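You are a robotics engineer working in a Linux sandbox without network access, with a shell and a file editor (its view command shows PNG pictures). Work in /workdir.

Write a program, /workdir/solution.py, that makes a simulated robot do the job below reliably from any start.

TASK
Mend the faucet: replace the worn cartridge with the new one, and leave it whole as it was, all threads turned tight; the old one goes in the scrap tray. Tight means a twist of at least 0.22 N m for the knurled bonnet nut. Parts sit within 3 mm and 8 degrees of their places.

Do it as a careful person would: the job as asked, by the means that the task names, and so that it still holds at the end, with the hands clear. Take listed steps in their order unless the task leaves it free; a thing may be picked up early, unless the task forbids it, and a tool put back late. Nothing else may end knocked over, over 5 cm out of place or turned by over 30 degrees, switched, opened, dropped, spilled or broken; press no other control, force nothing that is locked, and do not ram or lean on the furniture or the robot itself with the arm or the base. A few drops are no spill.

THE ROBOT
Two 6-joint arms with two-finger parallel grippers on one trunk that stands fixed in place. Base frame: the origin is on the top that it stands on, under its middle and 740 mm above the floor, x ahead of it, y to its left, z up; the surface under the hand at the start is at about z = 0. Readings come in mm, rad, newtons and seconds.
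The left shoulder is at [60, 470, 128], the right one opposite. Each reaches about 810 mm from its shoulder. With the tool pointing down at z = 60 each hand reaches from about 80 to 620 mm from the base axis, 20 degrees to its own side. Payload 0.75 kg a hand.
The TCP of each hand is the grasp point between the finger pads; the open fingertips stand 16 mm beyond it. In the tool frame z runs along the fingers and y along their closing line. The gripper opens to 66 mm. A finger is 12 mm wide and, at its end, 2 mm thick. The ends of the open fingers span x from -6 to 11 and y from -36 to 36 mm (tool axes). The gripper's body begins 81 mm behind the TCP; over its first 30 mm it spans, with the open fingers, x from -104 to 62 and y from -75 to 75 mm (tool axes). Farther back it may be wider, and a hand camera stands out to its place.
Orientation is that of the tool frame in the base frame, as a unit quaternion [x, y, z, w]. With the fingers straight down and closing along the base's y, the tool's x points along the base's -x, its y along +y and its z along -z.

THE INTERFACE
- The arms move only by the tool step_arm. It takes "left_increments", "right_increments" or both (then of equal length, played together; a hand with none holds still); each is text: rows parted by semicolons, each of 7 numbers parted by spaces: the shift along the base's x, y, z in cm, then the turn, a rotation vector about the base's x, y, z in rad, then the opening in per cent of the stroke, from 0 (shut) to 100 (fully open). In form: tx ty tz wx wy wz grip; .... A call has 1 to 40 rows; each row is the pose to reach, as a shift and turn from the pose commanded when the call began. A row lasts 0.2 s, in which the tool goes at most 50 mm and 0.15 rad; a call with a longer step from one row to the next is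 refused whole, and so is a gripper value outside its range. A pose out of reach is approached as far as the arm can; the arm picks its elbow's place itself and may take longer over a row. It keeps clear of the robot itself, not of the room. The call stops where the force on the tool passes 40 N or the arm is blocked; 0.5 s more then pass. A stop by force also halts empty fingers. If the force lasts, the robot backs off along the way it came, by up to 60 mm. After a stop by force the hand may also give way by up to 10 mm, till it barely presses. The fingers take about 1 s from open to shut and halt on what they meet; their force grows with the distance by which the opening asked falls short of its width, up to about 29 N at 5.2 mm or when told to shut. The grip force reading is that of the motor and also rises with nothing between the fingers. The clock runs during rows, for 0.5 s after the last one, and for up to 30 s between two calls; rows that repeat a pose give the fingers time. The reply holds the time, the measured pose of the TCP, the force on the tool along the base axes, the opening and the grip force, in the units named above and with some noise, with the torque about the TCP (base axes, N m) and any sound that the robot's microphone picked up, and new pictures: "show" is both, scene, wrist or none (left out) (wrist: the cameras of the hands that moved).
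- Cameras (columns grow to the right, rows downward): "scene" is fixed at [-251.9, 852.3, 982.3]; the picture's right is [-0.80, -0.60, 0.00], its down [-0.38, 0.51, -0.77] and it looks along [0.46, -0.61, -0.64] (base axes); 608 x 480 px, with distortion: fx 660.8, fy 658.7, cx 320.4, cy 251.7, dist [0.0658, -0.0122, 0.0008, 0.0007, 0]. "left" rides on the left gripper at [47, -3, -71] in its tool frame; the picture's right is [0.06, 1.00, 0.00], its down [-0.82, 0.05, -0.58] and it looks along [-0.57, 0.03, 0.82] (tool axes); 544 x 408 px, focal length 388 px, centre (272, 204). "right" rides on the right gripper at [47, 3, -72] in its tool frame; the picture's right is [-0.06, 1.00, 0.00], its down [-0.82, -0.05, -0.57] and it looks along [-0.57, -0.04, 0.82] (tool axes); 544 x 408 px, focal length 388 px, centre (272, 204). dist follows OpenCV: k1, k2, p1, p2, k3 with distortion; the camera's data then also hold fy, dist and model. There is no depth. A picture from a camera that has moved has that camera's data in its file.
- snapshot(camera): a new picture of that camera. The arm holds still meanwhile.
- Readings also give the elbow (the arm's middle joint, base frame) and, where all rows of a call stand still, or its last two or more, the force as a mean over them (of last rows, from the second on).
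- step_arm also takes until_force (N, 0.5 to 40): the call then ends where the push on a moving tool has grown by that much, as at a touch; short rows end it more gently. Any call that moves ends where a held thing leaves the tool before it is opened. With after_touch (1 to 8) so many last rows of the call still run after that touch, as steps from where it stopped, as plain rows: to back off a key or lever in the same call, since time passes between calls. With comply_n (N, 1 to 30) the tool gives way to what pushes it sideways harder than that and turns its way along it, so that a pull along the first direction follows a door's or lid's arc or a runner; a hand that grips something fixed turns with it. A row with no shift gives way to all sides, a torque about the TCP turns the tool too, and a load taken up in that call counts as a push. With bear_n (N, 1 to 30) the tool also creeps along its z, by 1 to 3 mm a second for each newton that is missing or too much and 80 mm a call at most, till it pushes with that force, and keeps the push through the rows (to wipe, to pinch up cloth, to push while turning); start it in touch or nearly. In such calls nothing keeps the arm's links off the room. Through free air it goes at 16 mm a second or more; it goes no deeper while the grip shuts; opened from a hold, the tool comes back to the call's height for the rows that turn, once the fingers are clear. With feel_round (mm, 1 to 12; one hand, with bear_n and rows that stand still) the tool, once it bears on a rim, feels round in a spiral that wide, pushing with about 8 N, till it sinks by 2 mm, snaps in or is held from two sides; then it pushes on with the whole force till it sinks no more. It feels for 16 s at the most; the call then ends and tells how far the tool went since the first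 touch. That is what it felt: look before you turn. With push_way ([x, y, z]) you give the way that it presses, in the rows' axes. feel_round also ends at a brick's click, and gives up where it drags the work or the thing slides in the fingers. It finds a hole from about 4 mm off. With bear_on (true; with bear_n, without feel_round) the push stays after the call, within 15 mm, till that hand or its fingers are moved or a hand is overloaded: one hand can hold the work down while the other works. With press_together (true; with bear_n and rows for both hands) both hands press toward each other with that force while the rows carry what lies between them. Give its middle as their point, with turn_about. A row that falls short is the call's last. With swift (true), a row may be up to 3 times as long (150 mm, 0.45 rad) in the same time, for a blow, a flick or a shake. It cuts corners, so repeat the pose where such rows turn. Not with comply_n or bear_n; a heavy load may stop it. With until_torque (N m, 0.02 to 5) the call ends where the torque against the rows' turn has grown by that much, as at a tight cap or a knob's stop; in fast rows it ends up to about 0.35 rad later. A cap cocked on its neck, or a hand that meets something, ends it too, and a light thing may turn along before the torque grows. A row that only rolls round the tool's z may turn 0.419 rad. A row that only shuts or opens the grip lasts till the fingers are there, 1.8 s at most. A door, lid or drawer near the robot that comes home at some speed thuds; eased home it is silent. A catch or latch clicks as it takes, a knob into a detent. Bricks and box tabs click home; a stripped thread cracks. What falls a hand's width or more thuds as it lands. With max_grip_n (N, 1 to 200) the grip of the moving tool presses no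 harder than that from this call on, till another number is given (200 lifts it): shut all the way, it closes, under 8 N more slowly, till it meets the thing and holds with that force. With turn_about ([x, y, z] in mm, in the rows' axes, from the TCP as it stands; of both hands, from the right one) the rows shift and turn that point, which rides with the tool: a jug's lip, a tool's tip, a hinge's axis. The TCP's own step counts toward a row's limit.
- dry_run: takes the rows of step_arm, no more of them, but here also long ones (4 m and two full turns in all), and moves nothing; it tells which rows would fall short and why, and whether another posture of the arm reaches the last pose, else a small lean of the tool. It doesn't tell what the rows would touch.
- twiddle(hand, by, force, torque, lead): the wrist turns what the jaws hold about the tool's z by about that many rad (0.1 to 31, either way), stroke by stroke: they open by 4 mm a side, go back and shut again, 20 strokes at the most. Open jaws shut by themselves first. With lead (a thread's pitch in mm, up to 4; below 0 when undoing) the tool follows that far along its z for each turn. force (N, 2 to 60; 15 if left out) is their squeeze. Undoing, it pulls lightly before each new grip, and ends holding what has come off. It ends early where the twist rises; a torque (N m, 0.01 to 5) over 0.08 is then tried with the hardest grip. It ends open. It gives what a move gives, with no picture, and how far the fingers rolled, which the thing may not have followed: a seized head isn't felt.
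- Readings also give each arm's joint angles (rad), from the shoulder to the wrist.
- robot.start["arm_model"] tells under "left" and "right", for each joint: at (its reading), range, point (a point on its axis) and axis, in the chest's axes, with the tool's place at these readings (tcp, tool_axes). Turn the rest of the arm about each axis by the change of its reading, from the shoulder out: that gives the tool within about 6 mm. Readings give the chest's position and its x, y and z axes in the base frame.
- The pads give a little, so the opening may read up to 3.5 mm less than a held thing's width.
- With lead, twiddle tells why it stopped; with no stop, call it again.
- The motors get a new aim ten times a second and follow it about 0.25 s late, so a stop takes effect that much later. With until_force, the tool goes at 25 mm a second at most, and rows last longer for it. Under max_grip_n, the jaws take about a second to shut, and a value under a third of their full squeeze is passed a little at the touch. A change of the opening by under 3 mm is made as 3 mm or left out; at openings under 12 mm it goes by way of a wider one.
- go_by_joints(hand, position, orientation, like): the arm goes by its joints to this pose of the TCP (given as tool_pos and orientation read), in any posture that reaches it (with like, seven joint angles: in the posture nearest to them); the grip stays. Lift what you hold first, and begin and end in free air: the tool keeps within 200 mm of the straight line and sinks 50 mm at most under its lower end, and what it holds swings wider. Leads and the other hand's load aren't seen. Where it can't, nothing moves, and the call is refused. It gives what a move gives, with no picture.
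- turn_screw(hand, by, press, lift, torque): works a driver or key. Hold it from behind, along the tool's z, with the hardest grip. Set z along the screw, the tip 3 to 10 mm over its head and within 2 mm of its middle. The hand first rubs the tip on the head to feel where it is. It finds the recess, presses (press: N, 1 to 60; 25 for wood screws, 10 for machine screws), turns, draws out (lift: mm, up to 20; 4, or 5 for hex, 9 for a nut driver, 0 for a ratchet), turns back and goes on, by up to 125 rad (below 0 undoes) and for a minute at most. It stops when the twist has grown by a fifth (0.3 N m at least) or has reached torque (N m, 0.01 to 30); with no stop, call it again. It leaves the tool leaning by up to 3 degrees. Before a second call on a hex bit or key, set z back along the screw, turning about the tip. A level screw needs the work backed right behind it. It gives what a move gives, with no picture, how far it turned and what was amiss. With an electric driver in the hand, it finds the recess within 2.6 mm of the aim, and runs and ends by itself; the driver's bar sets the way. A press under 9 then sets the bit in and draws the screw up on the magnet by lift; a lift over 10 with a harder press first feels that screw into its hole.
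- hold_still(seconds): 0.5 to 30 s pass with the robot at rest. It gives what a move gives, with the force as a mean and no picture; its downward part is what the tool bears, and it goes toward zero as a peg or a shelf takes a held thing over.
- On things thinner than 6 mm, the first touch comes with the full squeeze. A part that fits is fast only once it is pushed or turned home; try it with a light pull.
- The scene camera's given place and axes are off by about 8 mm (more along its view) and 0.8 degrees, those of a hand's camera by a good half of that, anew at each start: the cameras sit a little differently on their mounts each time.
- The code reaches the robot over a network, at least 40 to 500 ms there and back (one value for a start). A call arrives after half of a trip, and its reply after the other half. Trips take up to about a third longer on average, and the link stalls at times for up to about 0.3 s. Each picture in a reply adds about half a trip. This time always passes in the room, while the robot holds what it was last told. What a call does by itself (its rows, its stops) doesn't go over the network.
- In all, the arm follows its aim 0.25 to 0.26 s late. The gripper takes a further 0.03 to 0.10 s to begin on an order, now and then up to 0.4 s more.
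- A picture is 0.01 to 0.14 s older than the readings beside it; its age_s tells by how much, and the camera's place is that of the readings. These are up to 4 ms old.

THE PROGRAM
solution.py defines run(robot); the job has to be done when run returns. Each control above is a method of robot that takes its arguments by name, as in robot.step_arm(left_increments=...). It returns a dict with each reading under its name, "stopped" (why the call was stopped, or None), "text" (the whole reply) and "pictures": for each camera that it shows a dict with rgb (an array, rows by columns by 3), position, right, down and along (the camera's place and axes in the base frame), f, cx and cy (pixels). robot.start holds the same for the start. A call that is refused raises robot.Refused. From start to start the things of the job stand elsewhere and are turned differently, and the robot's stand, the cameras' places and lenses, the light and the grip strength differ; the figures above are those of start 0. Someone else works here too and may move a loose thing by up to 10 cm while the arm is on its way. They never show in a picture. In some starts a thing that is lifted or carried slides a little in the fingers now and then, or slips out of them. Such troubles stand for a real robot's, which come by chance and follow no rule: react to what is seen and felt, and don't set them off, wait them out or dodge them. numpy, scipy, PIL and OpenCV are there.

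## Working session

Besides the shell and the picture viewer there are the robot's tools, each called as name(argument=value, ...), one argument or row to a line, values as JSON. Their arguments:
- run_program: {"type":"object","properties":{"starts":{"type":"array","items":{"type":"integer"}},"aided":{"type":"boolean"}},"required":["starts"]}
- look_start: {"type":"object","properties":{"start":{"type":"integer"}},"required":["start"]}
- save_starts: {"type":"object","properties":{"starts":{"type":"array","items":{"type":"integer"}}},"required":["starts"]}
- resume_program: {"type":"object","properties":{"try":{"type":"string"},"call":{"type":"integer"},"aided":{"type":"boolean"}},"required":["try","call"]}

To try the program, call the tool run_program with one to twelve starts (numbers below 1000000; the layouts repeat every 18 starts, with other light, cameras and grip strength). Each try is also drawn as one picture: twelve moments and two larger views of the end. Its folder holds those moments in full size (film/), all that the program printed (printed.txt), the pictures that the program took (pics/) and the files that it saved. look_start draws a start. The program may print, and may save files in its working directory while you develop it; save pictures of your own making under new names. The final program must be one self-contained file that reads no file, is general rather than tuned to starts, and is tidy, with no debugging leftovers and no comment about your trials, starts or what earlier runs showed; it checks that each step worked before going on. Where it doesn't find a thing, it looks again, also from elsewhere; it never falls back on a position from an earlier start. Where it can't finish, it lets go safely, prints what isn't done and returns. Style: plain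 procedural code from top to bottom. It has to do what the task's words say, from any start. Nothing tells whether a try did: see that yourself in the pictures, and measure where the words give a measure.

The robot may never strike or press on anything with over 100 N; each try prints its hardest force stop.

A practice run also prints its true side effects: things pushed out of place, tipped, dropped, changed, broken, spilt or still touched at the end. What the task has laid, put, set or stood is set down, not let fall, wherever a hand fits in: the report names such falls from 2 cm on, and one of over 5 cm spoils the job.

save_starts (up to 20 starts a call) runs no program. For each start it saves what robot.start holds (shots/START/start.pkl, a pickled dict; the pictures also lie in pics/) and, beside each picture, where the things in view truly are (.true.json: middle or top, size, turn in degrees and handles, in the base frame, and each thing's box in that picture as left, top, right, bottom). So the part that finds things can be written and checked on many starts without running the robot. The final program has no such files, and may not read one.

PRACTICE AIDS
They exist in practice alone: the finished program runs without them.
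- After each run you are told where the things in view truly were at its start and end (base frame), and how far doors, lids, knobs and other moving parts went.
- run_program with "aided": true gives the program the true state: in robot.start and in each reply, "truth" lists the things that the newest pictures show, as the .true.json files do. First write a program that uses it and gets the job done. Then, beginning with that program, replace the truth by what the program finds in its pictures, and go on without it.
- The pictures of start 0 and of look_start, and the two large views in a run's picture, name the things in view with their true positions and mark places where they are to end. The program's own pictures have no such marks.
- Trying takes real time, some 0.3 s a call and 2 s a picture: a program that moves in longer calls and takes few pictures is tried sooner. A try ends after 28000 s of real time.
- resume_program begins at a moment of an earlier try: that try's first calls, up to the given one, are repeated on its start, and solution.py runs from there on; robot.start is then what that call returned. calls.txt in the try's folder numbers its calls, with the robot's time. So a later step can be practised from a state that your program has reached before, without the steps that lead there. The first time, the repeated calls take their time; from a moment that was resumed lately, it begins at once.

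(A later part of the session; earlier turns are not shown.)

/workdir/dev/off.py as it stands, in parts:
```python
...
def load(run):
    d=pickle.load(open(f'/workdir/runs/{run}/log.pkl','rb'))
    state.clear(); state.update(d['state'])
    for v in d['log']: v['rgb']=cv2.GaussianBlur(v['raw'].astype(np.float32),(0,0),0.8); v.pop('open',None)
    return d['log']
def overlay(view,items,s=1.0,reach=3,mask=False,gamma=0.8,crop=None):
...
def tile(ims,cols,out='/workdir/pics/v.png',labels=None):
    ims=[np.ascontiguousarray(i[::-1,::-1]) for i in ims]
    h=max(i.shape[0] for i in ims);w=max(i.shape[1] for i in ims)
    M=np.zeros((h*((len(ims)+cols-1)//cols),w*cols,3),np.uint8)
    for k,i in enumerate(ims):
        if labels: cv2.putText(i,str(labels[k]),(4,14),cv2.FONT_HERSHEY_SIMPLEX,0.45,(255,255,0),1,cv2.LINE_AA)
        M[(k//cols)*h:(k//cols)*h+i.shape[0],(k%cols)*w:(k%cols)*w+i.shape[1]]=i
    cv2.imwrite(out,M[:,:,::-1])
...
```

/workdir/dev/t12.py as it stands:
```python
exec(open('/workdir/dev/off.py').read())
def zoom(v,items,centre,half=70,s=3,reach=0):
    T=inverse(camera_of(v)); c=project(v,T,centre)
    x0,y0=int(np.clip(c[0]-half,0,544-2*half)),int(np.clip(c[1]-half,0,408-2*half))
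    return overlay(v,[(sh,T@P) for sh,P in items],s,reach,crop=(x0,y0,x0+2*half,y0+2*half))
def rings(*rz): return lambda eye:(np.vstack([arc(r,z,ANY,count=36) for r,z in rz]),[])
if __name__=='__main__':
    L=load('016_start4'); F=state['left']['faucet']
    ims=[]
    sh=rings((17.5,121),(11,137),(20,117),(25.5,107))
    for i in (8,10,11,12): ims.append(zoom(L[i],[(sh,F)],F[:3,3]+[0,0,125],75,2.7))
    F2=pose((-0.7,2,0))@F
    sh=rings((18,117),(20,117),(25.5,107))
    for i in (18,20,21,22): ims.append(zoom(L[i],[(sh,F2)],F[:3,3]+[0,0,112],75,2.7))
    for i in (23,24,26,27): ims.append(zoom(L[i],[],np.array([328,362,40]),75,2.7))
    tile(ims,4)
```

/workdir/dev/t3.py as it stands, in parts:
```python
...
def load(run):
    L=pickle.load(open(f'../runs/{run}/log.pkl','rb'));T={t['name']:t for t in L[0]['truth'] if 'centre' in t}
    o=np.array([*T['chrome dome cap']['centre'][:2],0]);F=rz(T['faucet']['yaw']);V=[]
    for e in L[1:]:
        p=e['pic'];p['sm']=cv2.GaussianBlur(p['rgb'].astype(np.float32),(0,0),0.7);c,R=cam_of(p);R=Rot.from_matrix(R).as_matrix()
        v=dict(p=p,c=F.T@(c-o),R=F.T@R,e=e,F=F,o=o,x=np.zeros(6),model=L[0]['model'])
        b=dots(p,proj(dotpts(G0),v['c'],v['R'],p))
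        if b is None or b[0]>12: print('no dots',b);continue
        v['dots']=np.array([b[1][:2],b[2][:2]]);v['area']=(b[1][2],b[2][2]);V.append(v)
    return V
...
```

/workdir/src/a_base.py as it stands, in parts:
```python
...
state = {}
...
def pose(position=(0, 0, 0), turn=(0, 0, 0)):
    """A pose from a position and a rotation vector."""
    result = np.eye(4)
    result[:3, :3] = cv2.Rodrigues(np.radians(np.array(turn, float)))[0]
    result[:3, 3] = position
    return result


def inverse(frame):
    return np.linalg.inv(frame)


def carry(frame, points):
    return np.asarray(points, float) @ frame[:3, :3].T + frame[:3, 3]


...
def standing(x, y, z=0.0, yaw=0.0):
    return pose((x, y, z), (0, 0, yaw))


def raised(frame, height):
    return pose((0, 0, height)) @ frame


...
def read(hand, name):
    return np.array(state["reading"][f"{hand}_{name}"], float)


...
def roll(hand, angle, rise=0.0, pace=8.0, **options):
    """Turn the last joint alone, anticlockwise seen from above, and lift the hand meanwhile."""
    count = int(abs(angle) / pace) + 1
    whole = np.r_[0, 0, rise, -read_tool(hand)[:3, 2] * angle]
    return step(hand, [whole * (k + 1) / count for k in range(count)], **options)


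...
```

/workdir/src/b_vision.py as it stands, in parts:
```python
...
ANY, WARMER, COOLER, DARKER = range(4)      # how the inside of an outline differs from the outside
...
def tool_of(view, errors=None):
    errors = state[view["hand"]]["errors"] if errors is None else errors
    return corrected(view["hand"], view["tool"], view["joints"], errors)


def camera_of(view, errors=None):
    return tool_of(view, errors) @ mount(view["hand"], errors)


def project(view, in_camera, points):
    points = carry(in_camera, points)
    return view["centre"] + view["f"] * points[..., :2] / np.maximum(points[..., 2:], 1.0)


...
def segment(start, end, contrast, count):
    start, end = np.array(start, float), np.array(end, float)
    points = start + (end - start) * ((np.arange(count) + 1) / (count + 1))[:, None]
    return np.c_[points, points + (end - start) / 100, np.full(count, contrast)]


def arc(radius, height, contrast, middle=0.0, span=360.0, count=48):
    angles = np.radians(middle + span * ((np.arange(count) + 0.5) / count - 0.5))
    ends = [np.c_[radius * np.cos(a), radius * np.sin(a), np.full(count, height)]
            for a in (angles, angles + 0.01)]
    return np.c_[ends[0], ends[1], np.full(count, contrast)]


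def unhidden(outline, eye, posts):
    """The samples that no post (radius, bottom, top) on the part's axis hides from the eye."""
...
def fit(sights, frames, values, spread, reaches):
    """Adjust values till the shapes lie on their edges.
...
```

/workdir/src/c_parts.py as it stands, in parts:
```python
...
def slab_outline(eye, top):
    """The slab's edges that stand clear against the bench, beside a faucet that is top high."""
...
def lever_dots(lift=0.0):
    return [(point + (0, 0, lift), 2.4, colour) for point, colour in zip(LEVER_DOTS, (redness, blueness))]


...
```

View /workdir/pics/v.png

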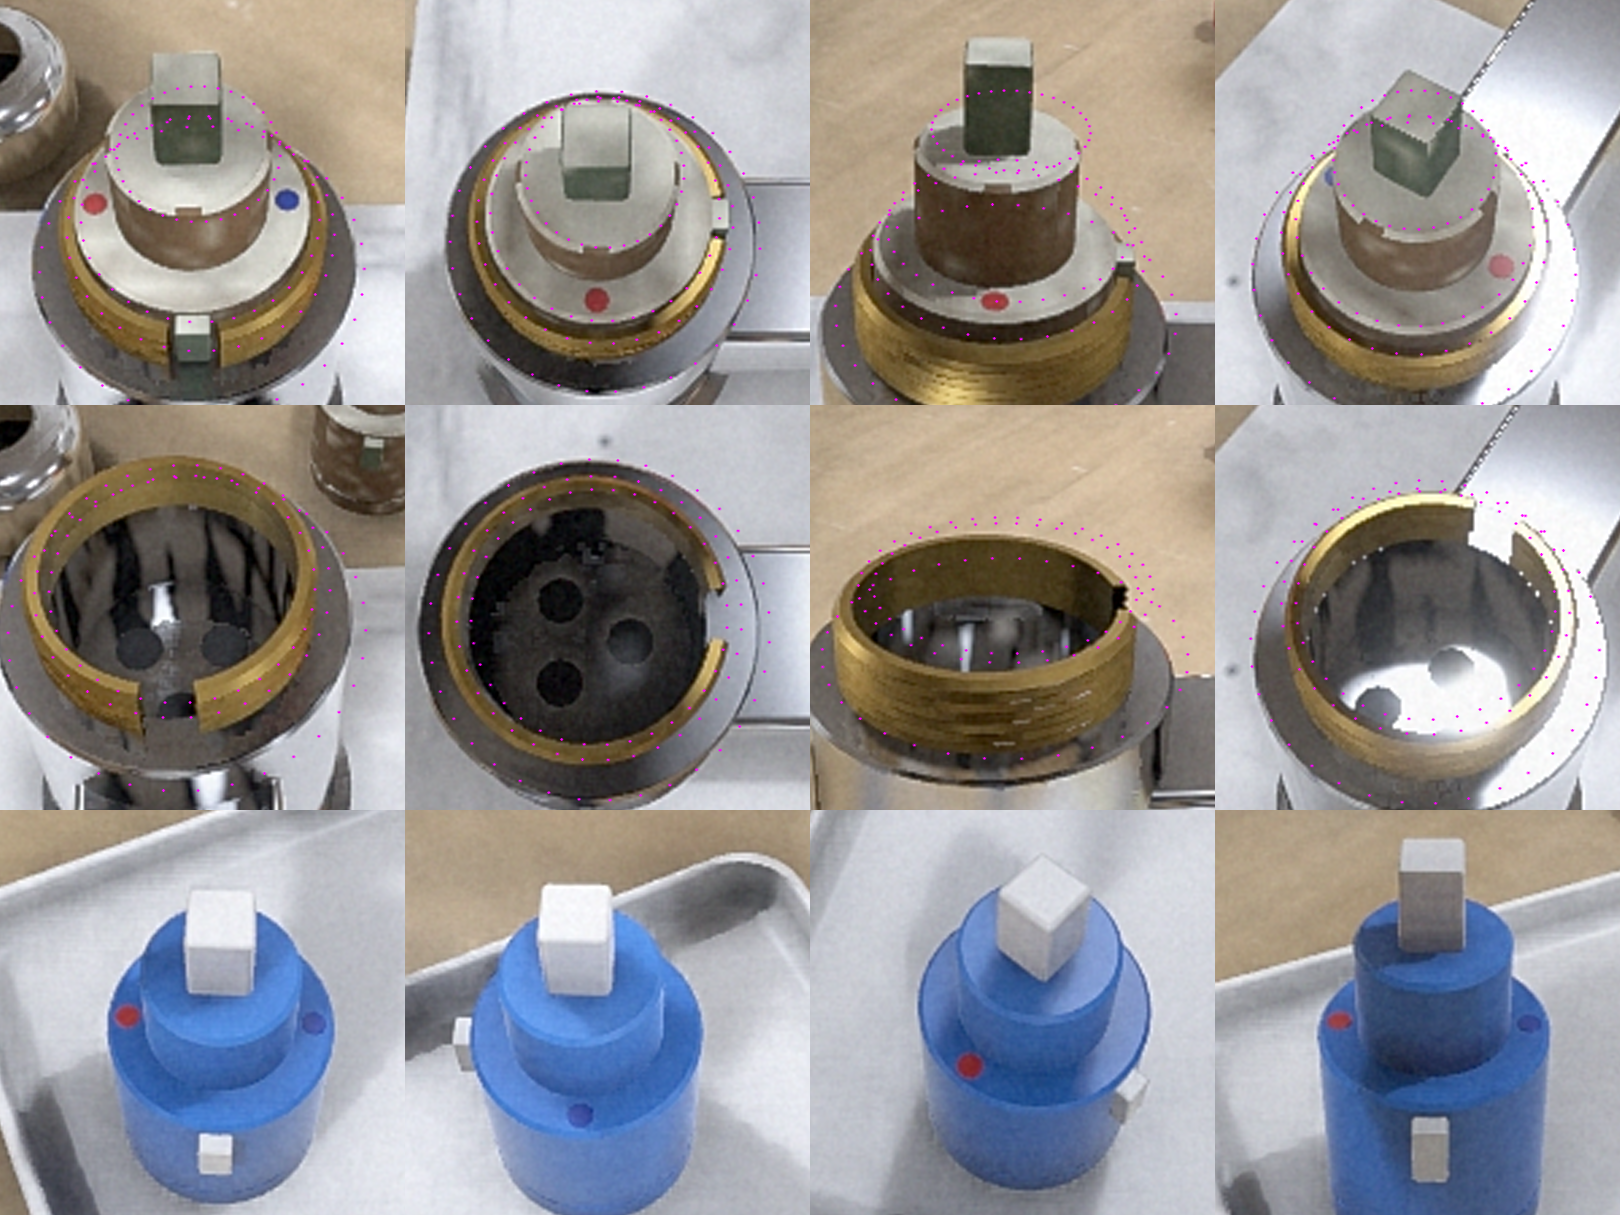

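```bash
cd /workdir && cat > dev/t13.py <<'EOF'
exec(open('/workdir/dev/t12.py').read().split("if __name__")[0])
L=load('016_start4'); L1=load('013_start4'); F=state['left']['faucet']
ims=[]
for v in (L[0],L[2],L[13],L[15],L1[2],L1[4],L1[15],L1[16]):
    ims.append(overlay(v,[],1.45,0,crop=(132,20,412,290)))
for v,c in ((L[4],(110,270,10)),(L[6],(110,270,10)),(L1[17],(360,200,15)),(L1[19],(360,200,15))):
    ims.append(zoom(v,[],np.array(c),85,2.3))
tile(ims,4)
EOF
python3 dev/t13.py
```

```text
(no output)
```

View /workdir/pics/v.png

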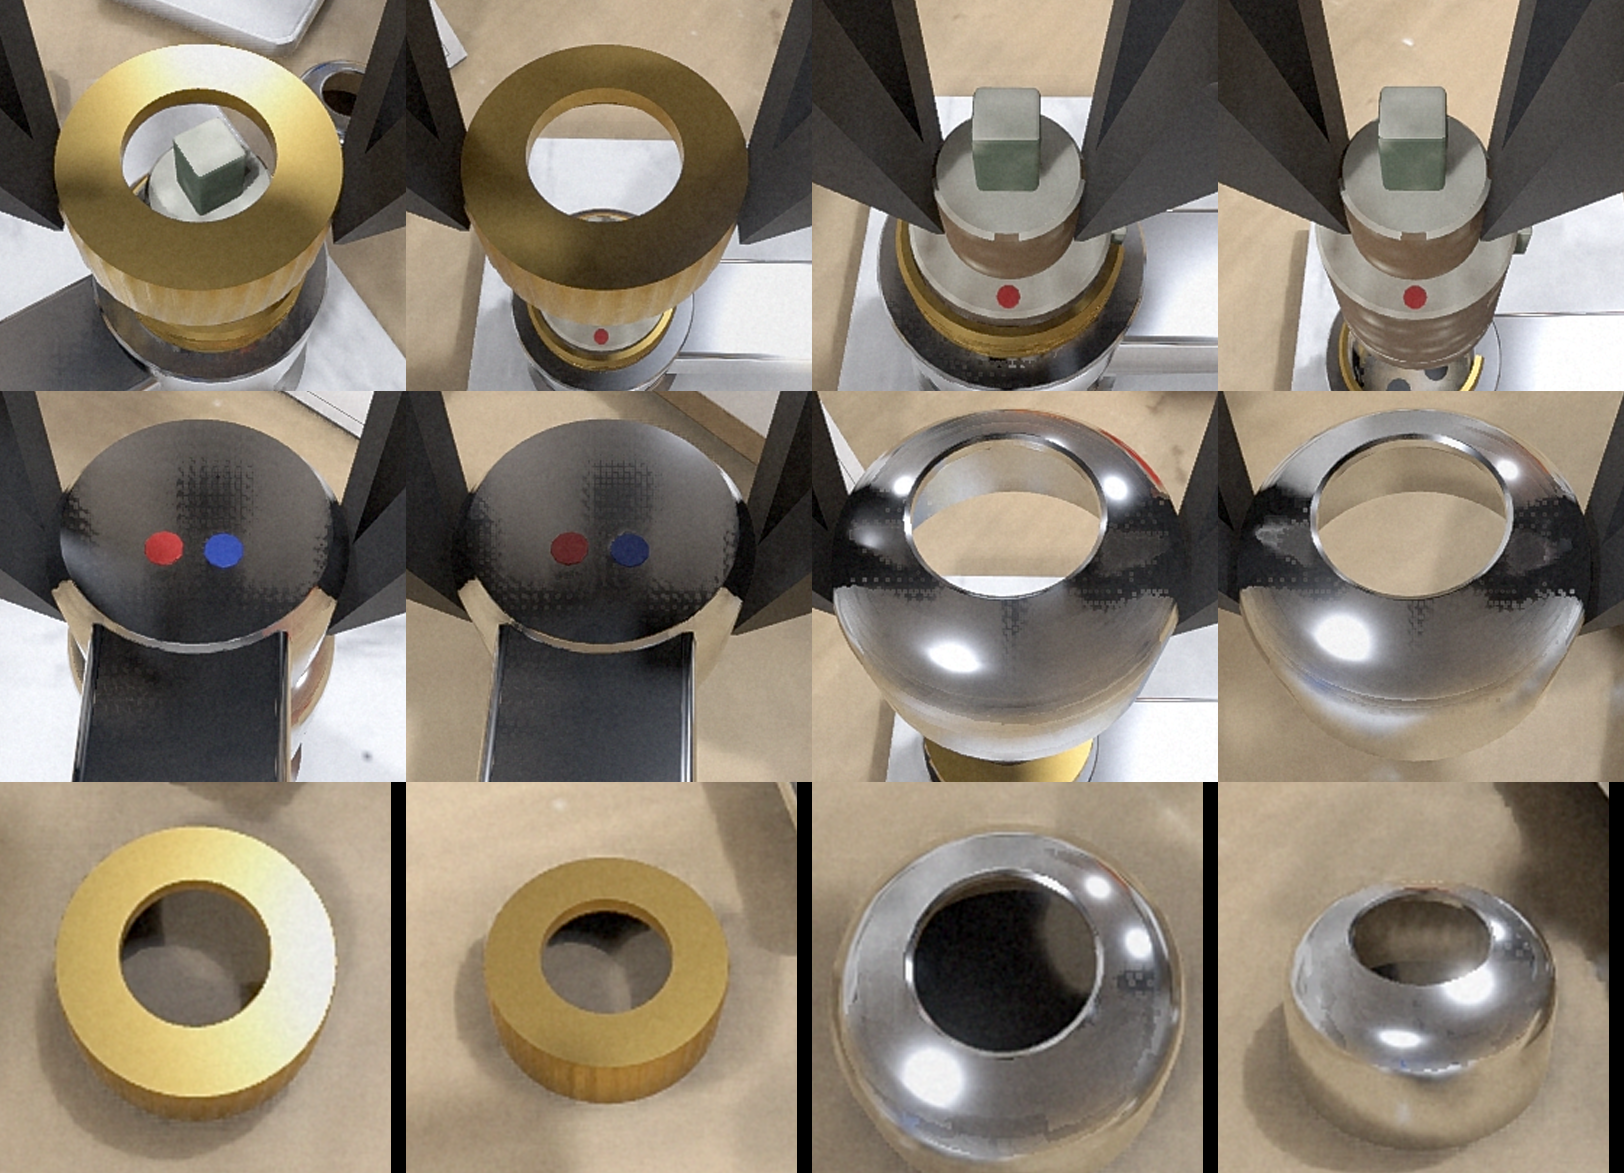

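```bash
cd /workdir && cat > dev/t14.py <<'EOF'
exec(open('/workdir/dev/t12.py').read().split("if __name__")[0])
L=load('016_start4'); L1=load('013_start4'); F=state['left']['faucet']
def facing(eye): return np.degrees(np.arctan2(eye[1],eye[0]))
def half(eye,r):
    d=np.hypot(*eye[:2]); return np.degrees(np.arccos(min(1,r/d)))
def far(r,z,c,posts=()): return lambda eye:(unhidden(arc(r,z,c,facing(eye)+180,360-2*half(eye,r),36),eye,posts) ,[])
def near(r,z,c,posts=()): return lambda eye:(unhidden(arc(r,z,c,facing(eye),max(2*half(eye,r),1),24),eye,posts),[])
def full(r,z,c,posts=()): return lambda eye:(unhidden(arc(r,z,c),eye,posts),[])
def square(h,z,c):
    C=np.array([(-h,-h),(h,-h),(h,h),(-h,h)])
    return lambda eye:(np.vstack([segment((*a,z),(*b,z),c,6) for a,b in zip(C,np.roll(C,-1,0))]),[])
def dots(r,z,both=True): return lambda eye:(arc(1,-500,ANY,count=1),[(np.array([s*r,0,z]),1.8,col) for s,col in ((-1,redness),(1,blueness))[:1+both] if len(unhidden(np.array([[s*r,0,z,0,0,0,0]]),eye,[(12,z,z+16)]))])
def solve(views,poses,feats,fixed=(),spread=(3,3,3,.3,.3,2),reaches=(10,6,3,2),half_=75,cz=0):
    # feats: name,(shape),r,z,free_r,free_z
    n=len(views); m=len(feats)
    def frames(x):
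        out=[]
        for i,(v,P) in enumerate(zip(views,poses)):
            p=x[6*i:6*i+6]
            T=inverse(camera_of(v))@pose(p[:3])@P@pose((0,0,cz),p[3:])@pose((0,0,-cz))
            for j,f in enumerate(feats):
                dr,dz=x[6*n+2*j:6*n+2*j+2]; s=1+dr/f[2]
                out.append(T@pose((0,0,dz))@np.diag([s,s,1,1]))
        return out
    sp=np.r_[np.tile(spread,n),np.ravel([(f[4],f[5]) for f in feats])]+1e-4
    sights=[(v,f[1]) for v in views for f in feats]
    x,ag=fit(sights,frames,np.zeros(len(sp)),sp,reaches)
    for i in range(n): print('view',i,x[6*i:6*i+6],ag[i*m:(i+1)*m])
    for j,f in enumerate(feats): print(f[0],'r',round(f[2]+x[6*n+2*j],2),'z',round(f[3]+x[6*n+2*j+1],2))
    fr=frames(x); ims=[]
    for i,v in enumerate(views):
        c=project(v,fr[i*m],np.array([0,0,cz])); x0,y0=int(np.clip(c[0]-half_,0,544-2*half_)),int(np.clip(c[1]-half_,0,408-2*half_))
        ims.append(overlay(v,[(f[1],fr[i*m+j]) for j,f in enumerate(feats)],200/half_,2,crop=(x0,y0,x0+2*half_,y0+2*half_)))
    return ims
if __name__=='__main__':
    ims=[]
    slab=lambda top:(lambda eye:(slab_outline(eye,top),[]))
    P=[(10.5,121,137),(6,137,151)]
    print('worn seated')
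    ims+=solve([L[i] for i in (8,9,10,11,12)],[F]*5,[('slab',slab(151),90,36,0,0),('shoulder',full(17.5,120,ANY,P),17.5,120,0,3),('neck',full(11,135,ANY,P[1:]),11,135,1,3),('stem',square(4.5,151,ANY),4.5,151,1,0),('dots',dots(14.5,120),14.5,120,1,3)],cz=130)[:4]
    print('socket')
    F2=pose((-0.7,2,0))@F
    ims+=solve([L[i] for i in (18,19,20,21,22)],[F2]*5,[('slab',slab(117),90,36,0,0),('outer far',far(20.3,117,WARMER),20.3,117,1,0),('inner near',near(18,117,COOLER),18,117,1,0),('body',far(25.5,107,ANY,[(20.5,107,117)]),25.5,107,1,2)],cz=115)[:4]
    print('new')
    C=standing(328.5,362,4,-140)
    P=[(10.5,36,50),(6,50,66)]
    ims+=solve([L[i] for i in (23,24,25,26,27)],[C]*5,[('shoulder',far(17.5,35,COOLER,P),17.5,35,0,3),('neck',far(11,50,COOLER,P[1:]),11,50,1,3),('bottom',near(17.5,0,COOLER),17.5,0,0,2),('stem',square(4.5,66,ANY),4.5,66,1,0),('dots',dots(14.5,35,False),14.5,35,1,3)],cz=40,spread=(5,5,4,.3,.3,3),reaches=(20,12,6,3,2))[:4]
    tile(ims,4)
EOF
python3 dev/t14.py
```

```text
worn seated
view 0 [ 0.54  1.99  0.05  0.08 -0.09  0.37] [39, 32, 34, 23, 16]
view 1 [ 0.66  1.64  0.09 -0.05 -0.15  0.39] [40, 36, 29, 24, 8]
view 2 [ 0.53  0.9   0.57 -0.22 -0.01  0.34] [40, 40, 32, 16, 9]
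view 3 [ 0.14  3.1  -1.02 -0.08 -0.05  0.12] [14, 30, 34, 24, 8]
view 4 [ 0.17  1.18 -0.07 -0.33  0.03  0.32] [32, 31, 32, 23, 8]
slab r 90.0 z 36.0
shoulder r 17.5 z 120.48
neck r 11.43 z 136.44
stem r 4.17 z 151.0
dots r 14.22 z 121.35
socket
view 0 [0.11 2.38 0.5  0.3  0.01 1.6 ] [37, 33, 21, 18]
view 1 [ 0.14  2.39 -0.06  0.15 -0.19  1.55] [48, 33, 20, 20]
view 2 [ 1.18  1.49  0.46 -0.25  0.06  1.54] [70, 30, 24, 34]
view 3 [ 1.04  3.29 -2.04  0.1   0.29  1.68] [17, 28, 19, 12]
view 4 [ 0.38  2.68  0.06 -0.4  -0.05  1.46] [52, 20, 13, 20]
slab r 90.0 z 36.0
outer far r 20.03 z 117.0
inner near r 17.34 z 117.0
body r 25.33 z 107.58
new
view 0 [-3.67 -1.57 -2.19  0.06 -0.26  0.48] [21, 11, 24, 22, 8]
view 1 [-3.89  0.56 -1.47  0.09 -0.06  0.73] [20, 9, 23, 22, 0]
view 2 [-2.9  -0.38 -2.26  0.07  0.47  0.55] [24, 10, 24, 24, 1]
view 3 [-4.61 -1.91 -1.31 -0.01 -0.3   0.82] [22, 11, 24, 19, 8]
view 4 [-3.28 -1.32 -1.88 -0.07 -0.35  1.14] [18, 4, 24, 24, 8]
shoulder r 17.5 z 35.19
neck r 13.9 z 46.28
bottom r 17.5 z 0.53
stem r 4.37 z 66.0
dots r 14.38 z 36.05
```

View /workdir/pics/v.png

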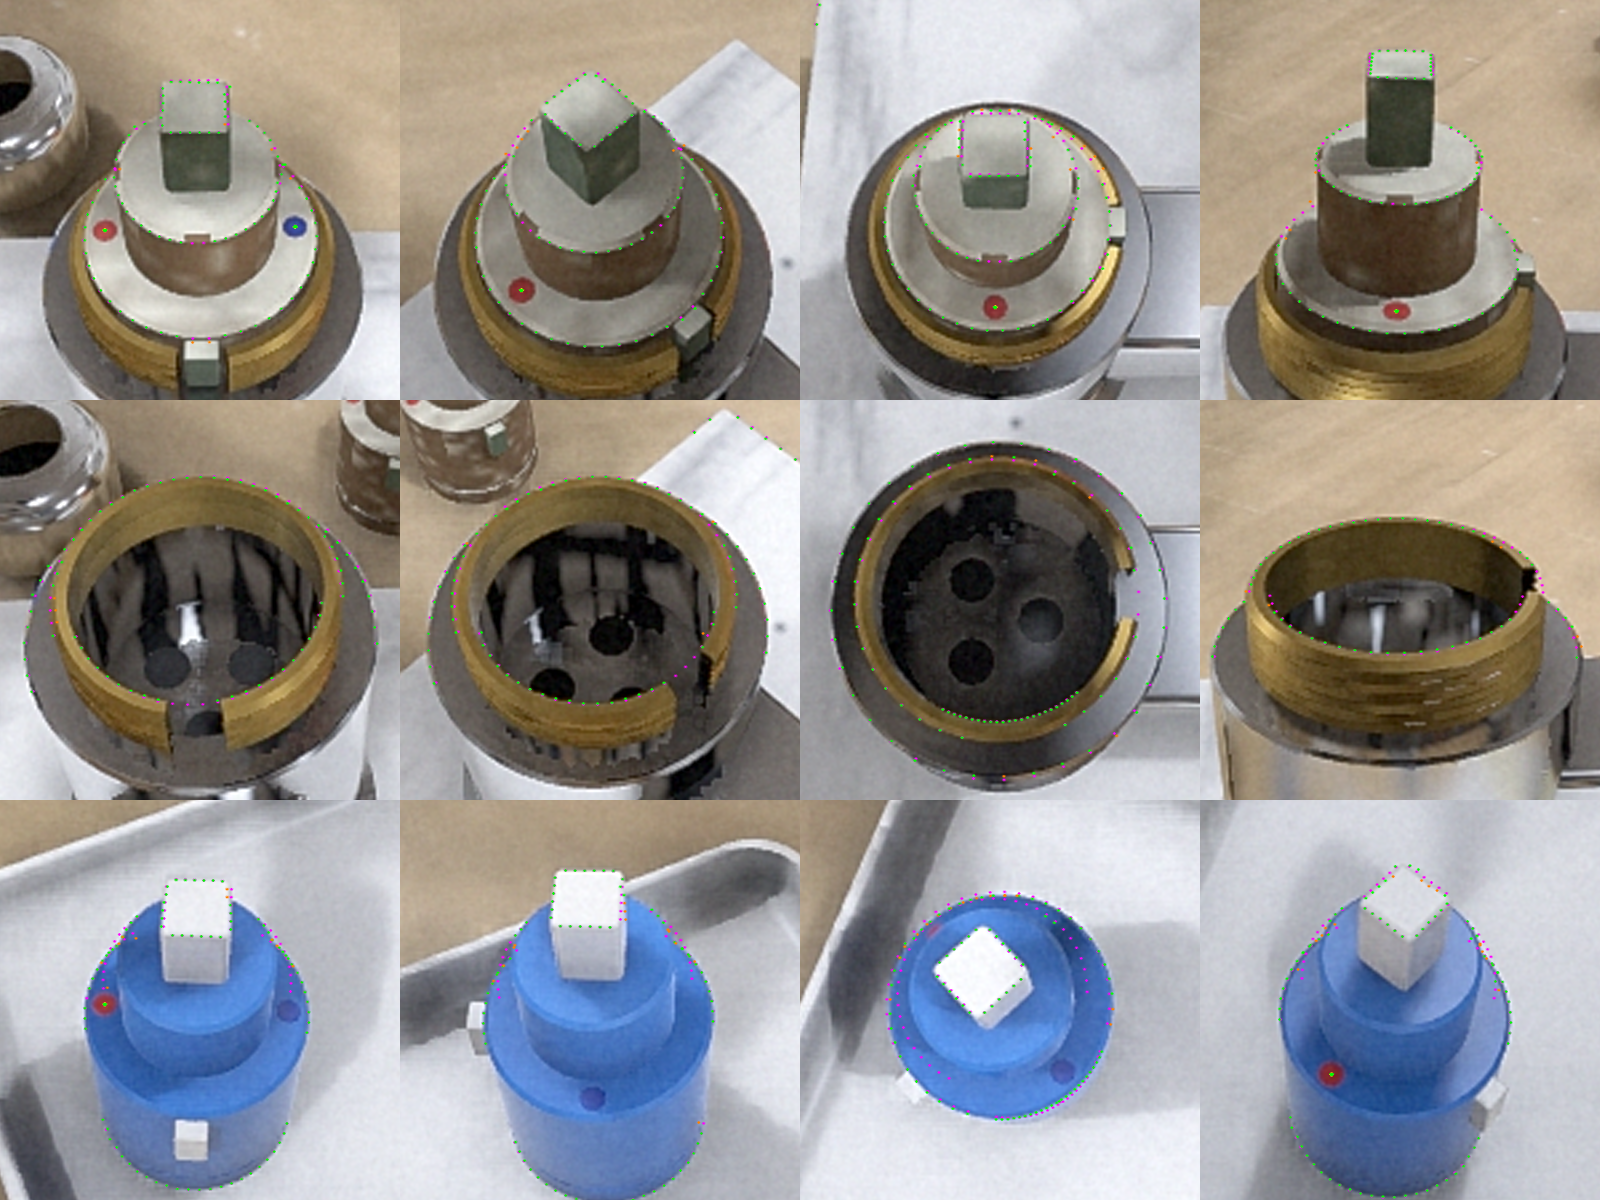

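```bash
cd /workdir && cat > dev/t15.py <<'EOF'
exec(open('/workdir/dev/t14.py').read().split("if __name__")[0])
ims=[]
slab=lambda top:(lambda eye:(slab_outline(eye,top),[]))
def inhand(v,x,depth): return tool_of(v)@pose((x,0,depth),(0,180,0))
print('nut')
vs=[L[i] for i in (0,2,4,5,6,7)]
ps=[inhand(L[0],0,19),inhand(L[2],0,19)]+[standing(110,270,0)]*4
ims+=solve(vs,ps,[('top',full(23,16,ANY),23,16,0,0),('hole',full(12.3,16,ANY),12.3,16,1,0),('bottom',near(23,0,ANY),23,0,1,1)],cz=10,spread=(3,3,2,.5,.5,.01),half_=105,reaches=(14,8,4,2))[:4]
print('cap')
vs=[L1[i] for i in (15,16,17,18,19,20,10,11)]
ps=[inhand(L1[15],2,18),inhand(L1[16],2,18)]+[standing(359,200,0)]*4+[raised(F,107)]*2
ims+=[solve(vs,ps,[('hole',full(12.5,28,ANY),12.5,28,1,0),('dome',far(22.5,23,ANY),22.5,23,2,3),('bottom',near(25.3,0,ANY),25.3,0,0,1)],cz=14,spread=(2,2,1,.5,.5,.01),half_=125,reaches=(12,8,4,2))[k] for k in (0,1,2,4)]
print('lever')
vs=[L1[i] for i in (2,4,5,6,7,8,0)]
ps=[inhand(L1[2],2,18)@pose(turn=(0,0,-90)),inhand(L1[4],2,18)@pose(turn=(0,0,-90))]+[standing(200,201,0,-100)]*4+[raised(F,137)]
def ldots(eye): return arc(1,-500,ANY,count=1),lever_dots()
def armedge(eye): return np.vstack([segment((s*11,-25,23),(s*11,-85,23),ANY,16) for s in (-1,1)]),[]
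ims+=[solve(vs,ps,[('dots',ldots,7,26,0,0),('top',full(19.5,26,ANY),19.5,26,1,0),('arm',armedge,11,23,1,3)],cz=20,spread=(2,2,1,.5,.5,2),half_=135,reaches=(12,8,4,2))[k] for k in (0,2,4,5)]
tile(ims,4)
EOF
python3 dev/t15.py
```

```text
Traceback (most recent call last):
  File "/workdir/dev/t15.py", line 1, in <module>
    exec(open('/workdir/dev/t14.py').read().split("if __name__")[0])
    ~~~~^^^^^^^^^^^^^^^^^^^^^^^^^^^^^^^^^^^^^^^^^^^^^^^^^^^^^^^^^^^^
  File "<string>", line 1
    exec(open('/workdir/dev/t12.py').read().split("
                                                  ^
SyntaxError: unterminated string literal (detected at line 1)
```

View /workdir/pics/v.png

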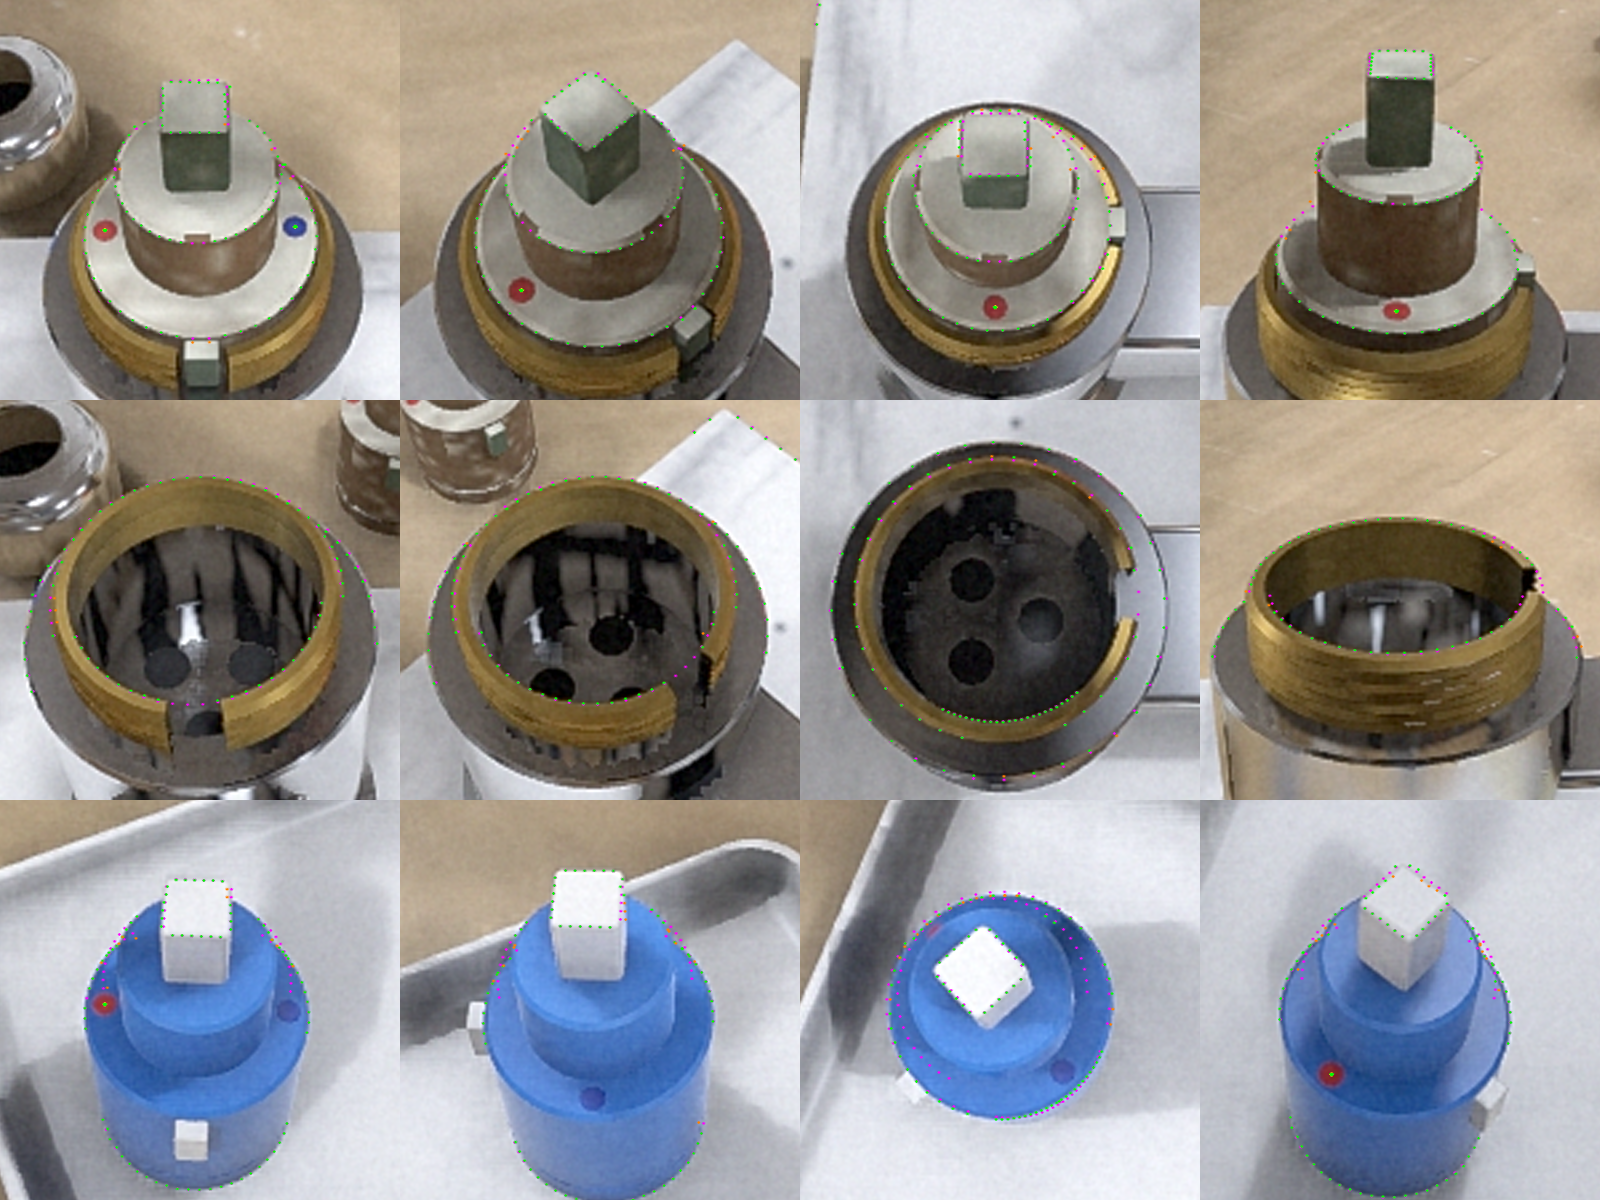

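```bash
cd /workdir && python3 - <<'EOF'
a=open('dev/t12.py').read().split("\nif __name__")[0]
b=open('dev/t14.py').read().split("\nif __name__")[0].split("\n",1)[1]
open('dev/dims.py','w').write(a+"\n"+b+"\n")
s=open('dev/t15.py').read().split("\n",1)[1]
s=s.replace("ims+=[solve(","r=solve(").replace(")[k] for k in (0,1,2,4)]",");ims+=[r[k] for k in (0,1,2,4)]").replace(")[k] for k in (0,2,4,5)]",");ims+=[r[k] for k in (0,2,4,5)]")
open('dev/t15.py','w').write("exec(open('/workdir/dev/dims.py').read())\n"+s)
EOF
python3 dev/t15.py
```

```text
nut
view 0 [-0.43  3.15 -2.19  0.37  0.08 -0.  ] [36, 47, 24]
view 1 [ 1.88 -2.42 -2.42  0.38  0.13 -0.  ] [36, 47, 21]
view 2 [ 0.68 -3.21 -3.37  0.06  0.25 -0.  ] [48, 48, 23]
view 3 [ 0.54 -4.14 -3.83  0.15  0.16 -0.  ] [48, 48, 23]
view 4 [ 2.44 -2.42 -3.88 -0.04  0.19 -0.  ] [47, 47, 24]
view 5 [-0.4  -5.34 -3.39  0.27  0.02 -0.  ] [48, 48, 23]
top r 23.0 z 16.0
hole r 12.62 z 16.0
bottom r 23.35 z -0.06
cap
view 0 [-0.17  0.31  1.14  0.01  0.53  0.  ] [35, 20, 23]
view 1 [-0.2   0.25  0.96  0.14  0.48  0.  ] [34, 18, 21]
view 2 [-0.9   1.66 -0.08  0.87  0.17 -0.  ] [41, 27, 12]
view 3 [-2.34  2.39  1.19 -0.39  0.51  0.  ] [37, 32, 20]
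view 4 [-2.24  3.18  0.63  0.3   0.56  0.  ] [44, 32, 22]
view 5 [-0.6   1.6  -1.25 -0.   -0.19 -0.  ] [42, 29, 13]
view 6 [ 1.86 -2.05 -1.43  0.08 -0.53 -0.  ] [29, 24, 16]
view 7 [ 0.04  2.7  -0.45 -0.1  -0.01  0.  ] [41, 23, 21]
hole r 12.9 z 28.0
dome r 21.89 z 24.86
bottom r 25.3 z 0.01
lever
view 0 [-0.15 -0.07  0.63  0.24 -0.01 -0.97] [8, 32, 4]
view 1 [-0.2   0.04  0.77  0.23 -0.22  0.65] [4, 31, 6]
view 2 [-0.7  -2.81 -0.57  0.04 -0.1  -0.1 ] [16, 47, 5]
view 3 [-1.28 -2.39 -0.35 -0.03 -0.07 -0.79] [16, 45, 15]
view 4 [-1.27 -1.78 -0.33 -0.07  0.07 -1.33] [16, 47, 23]
view 5 [-1.07 -2.63  0.74  0.12  0.32 -1.11] [12, 38, 28]
view 6 [ 0.69  0.25  0.2  -0.08 -0.05 -0.58] [8, 43, 0]
dots r 7.0 z 26.0
top r 18.73 z 26.0
arm r 10.44 z 25.54
```

View /workdir/pics/v.png

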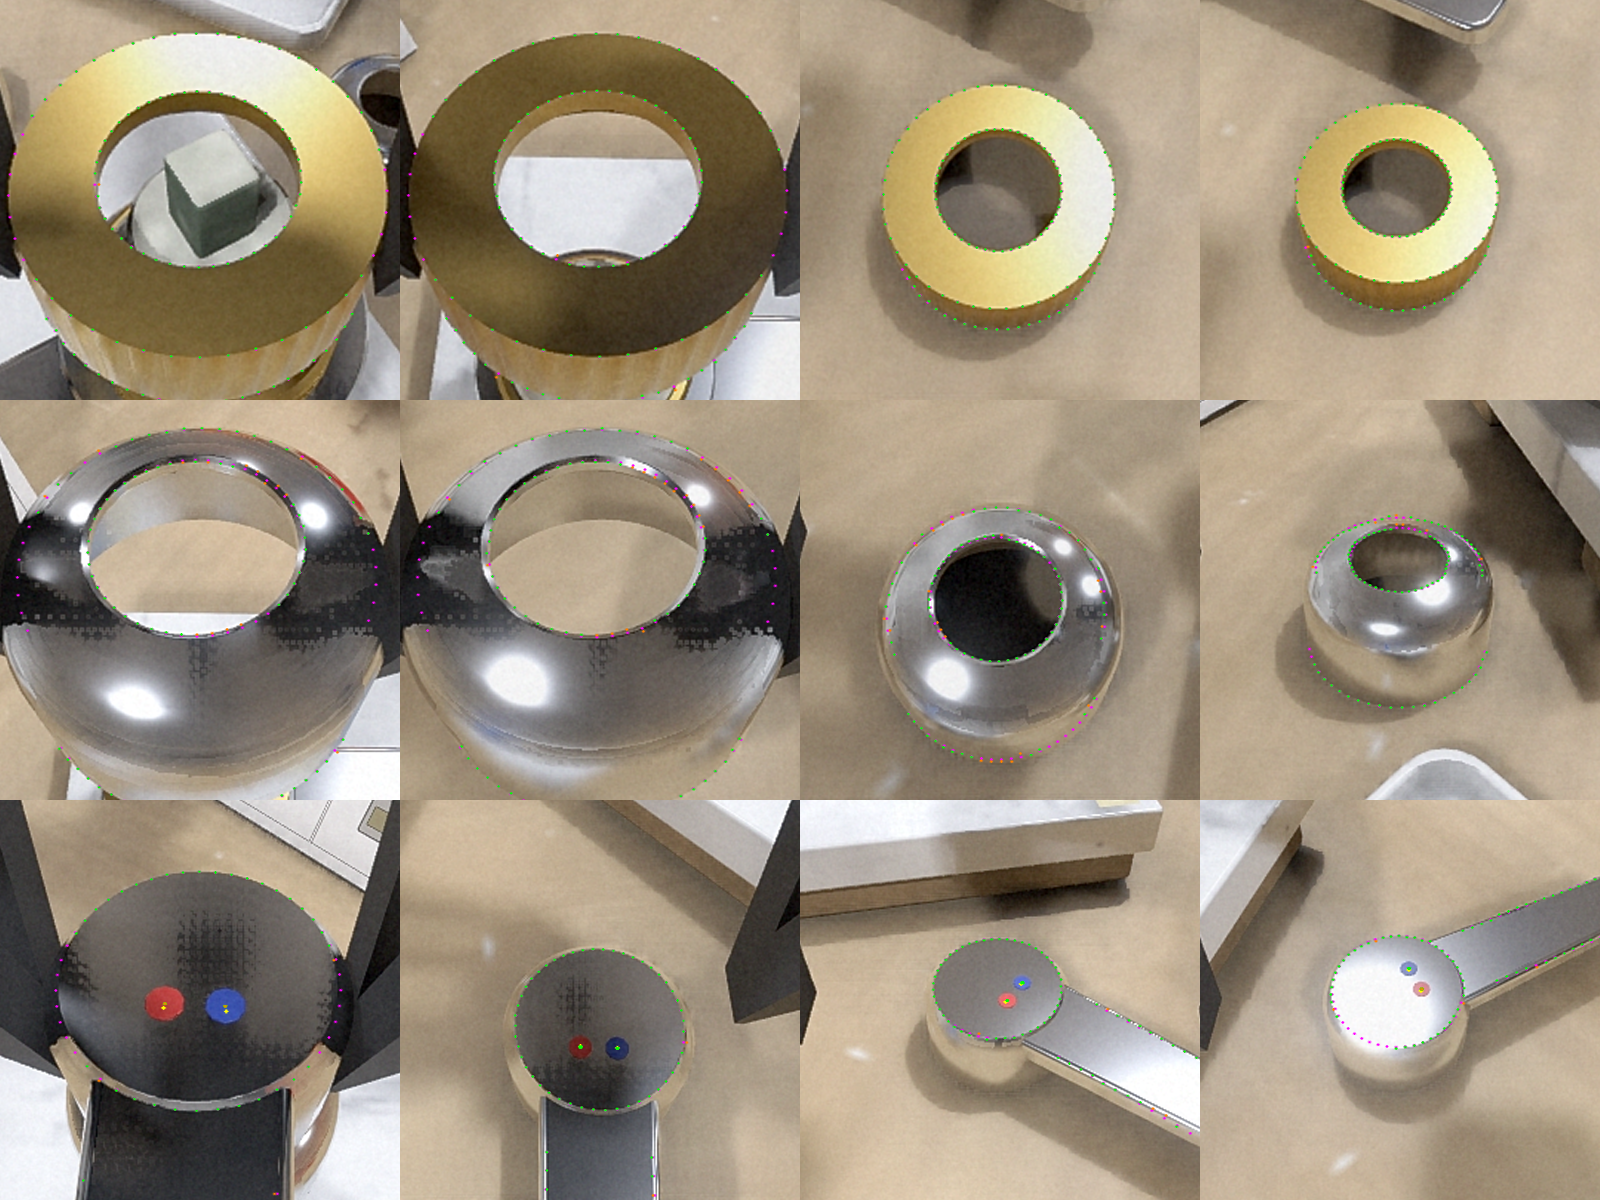

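```bash
cd /workdir && ls shots/0 shots/0/pics && cat > dev/t16.py <<'EOF'
exec(open('/workdir/dev/off.py').read())
import json
M=np.full((3*330,6*290,3),255,np.uint8)
for s in range(18):
    T={}
    for f in glob.glob(f'/workdir/shots/{s}/pics/*.true.json'):
        d=json.load(open(f)); d=d if isinstance(d,list) else d.get('things',d)
        for t in d:
            if 'centre' in t and 'size' in t: T[t['name']]=t
    o=np.array([(s%6)*290+145,(s//6)*330+300])
    P=lambda p:(o+np.array([-p[1],-p[0]])*0.27*np.array([1,1.0])).astype(int)
    for n,t in T.items():
        F=standing(*t['centre'][:2],0,t['yaw']); a,b=np.array(t['size'][:2])/2
        cv2.polylines(M,[np.array([P(p) for p in carry(F,[(-a,-b,0),(a,-b,0),(a,b,0),(-a,b,0)])])],True,(0,0,220) if 'scrap' in n else (220,0,0) if 'new' in n else (0,0,0))
    for p,r in (((0,0),50),((60,470),70),((60,-470),70)): cv2.circle(M,tuple(int(x) for x in P(p)),int(r*.27),(120,120,120))
    cv2.putText(M,str(s),tuple(int(x) for x in o+[-130,-220]),0,0.6,(0,0,0))
    c=T.get('chrome dome cap',{}).get('centre'); n=T.get('new cartridge',{}).get('centre'); l=T.get('faucet leaflet')
    if l and c:
        Li=inverse(standing(*l['centre'][:2],0,l['yaw']))
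        print(s,c[:2],T['chrome dome cap']['yaw'],'L',round(np.hypot(c[0]-60,c[1]-470)),'R',round(np.hypot(c[0]-60,c[1]+470)),'leaflet',l['size'],'faucet in leaflet',carry(Li,c)[:2].round(),'cart',n and carry(Li,n)[:2].round(), n and T['new cartridge']['yaw'])
cv2.imwrite('/workdir/pics/v.png',M)
EOF
python3 dev/t16.py
```

```text
shots/0:
pics
start.pkl

shots/0/pics:
000_left.json
000_left.png
000_left.true.json
000_right.json
000_right.png
000_right.true.json
000_scene.json
000_scene.png
000_scene.true.json
0 [375.0, -7.0] -115.0 L 572 R 560 leaflet [420.0, 193.0, 265.0] faucet in leaflet [ 270. -234.] cart [ -50. -281.] 119.0
1 [324.0, 47.0] -106.0 L 499 R 581 leaflet [420.0, 193.0, 265.0] faucet in leaflet [ 233. -271.] cart [   6. -232.] -6.0
2 [299.0, -61.0] -150.0 L 582 R 474 leaflet [420.0, 193.0, 265.0] faucet in leaflet [ 359. -256.] cart [ -36. -237.] -20.0
3 [380.0, 84.0] -134.0 L 501 R 640 leaflet [420.0, 193.0, 265.0] faucet in leaflet [ 235. -219.] cart [ -72. -270.] 127.0
4 [306.0, 81.0] -56.0 L 460 R 603 leaflet [420.0, 193.0, 265.0] faucet in leaflet [ 145. -269.] cart [-131. -284.] -140.0
5 [324.0, 46.0] -24.0 L 499 R 580 leaflet [420.0, 193.0, 265.0] faucet in leaflet [ 105. -236.] cart [ -97. -258.] -87.0
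6 [338.0, -18.0] -63.0 L 562 R 531 leaflet [420.0, 193.0, 265.0] faucet in leaflet [ 284. -287.] cart [ -41. -229.] -152.0
7 [326.0, -74.0] -124.0 L 606 R 477 leaflet [420.0, 193.0, 265.0] faucet in leaflet [ 320. -180.] cart [ -65. -271.] 60.0
8 [290.0, 151.0] -90.0 L 393 R 662 leaflet [420.0, 193.0, 265.0] faucet in leaflet [  92. -301.] cart [-164. -206.] -178.0
9 [276.0, 73.0] -71.0 L 452 R 584 leaflet [420.0, 193.0, 265.0] faucet in leaflet [ 181. -235.] cart [ -77. -242.] 58.0
10 [206.0, 23.0] -155.0 L 470 R 514 leaflet [420.0, 193.0, 265.0] faucet in leaflet [ 316. -329.] cart [   7. -289.] 6.0
11 [285.0, 98.0] -85.0 L 435 R 611 leaflet [420.0, 193.0, 265.0] faucet in leaflet [  90. -194.] cart [ -74. -232.] 162.0
12 [239.0, 18.0] -113.0 L 486 R 520 leaflet [420.0, 193.0, 265.0] faucet in leaflet [ 181. -287.] cart [-151. -209.] 48.0
13 [262.0, 45.0] -82.0 L 471 R 553 leaflet [420.0, 193.0, 265.0] faucet in leaflet [ 126. -314.] cart [-169. -234.] -107.0
14 [217.0, 64.0] -171.0 L 435 R 557 leaflet [420.0, 193.0, 265.0] faucet in leaflet [ 200. -299.] cart [ -77. -238.] -104.0
15 [303.0, -63.0] -83.0 L 586 R 474 leaflet [420.0, 193.0, 265.0] faucet in leaflet [ 228. -237.] cart [-108. -219.] -77.0
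16 [331.0, -8.0] -146.0 L 549 R 536 leaflet [420.0, 193.0, 265.0] faucet in leaflet [ 198. -293.] cart [-138. -223.] -173.0
17 [264.0, -67.0] -117.0 L 574 R 452 leaflet [420.0, 193.0, 265.0] faucet in leaflet [ 269. -326.] cart [-147. -253.] 45.0
```

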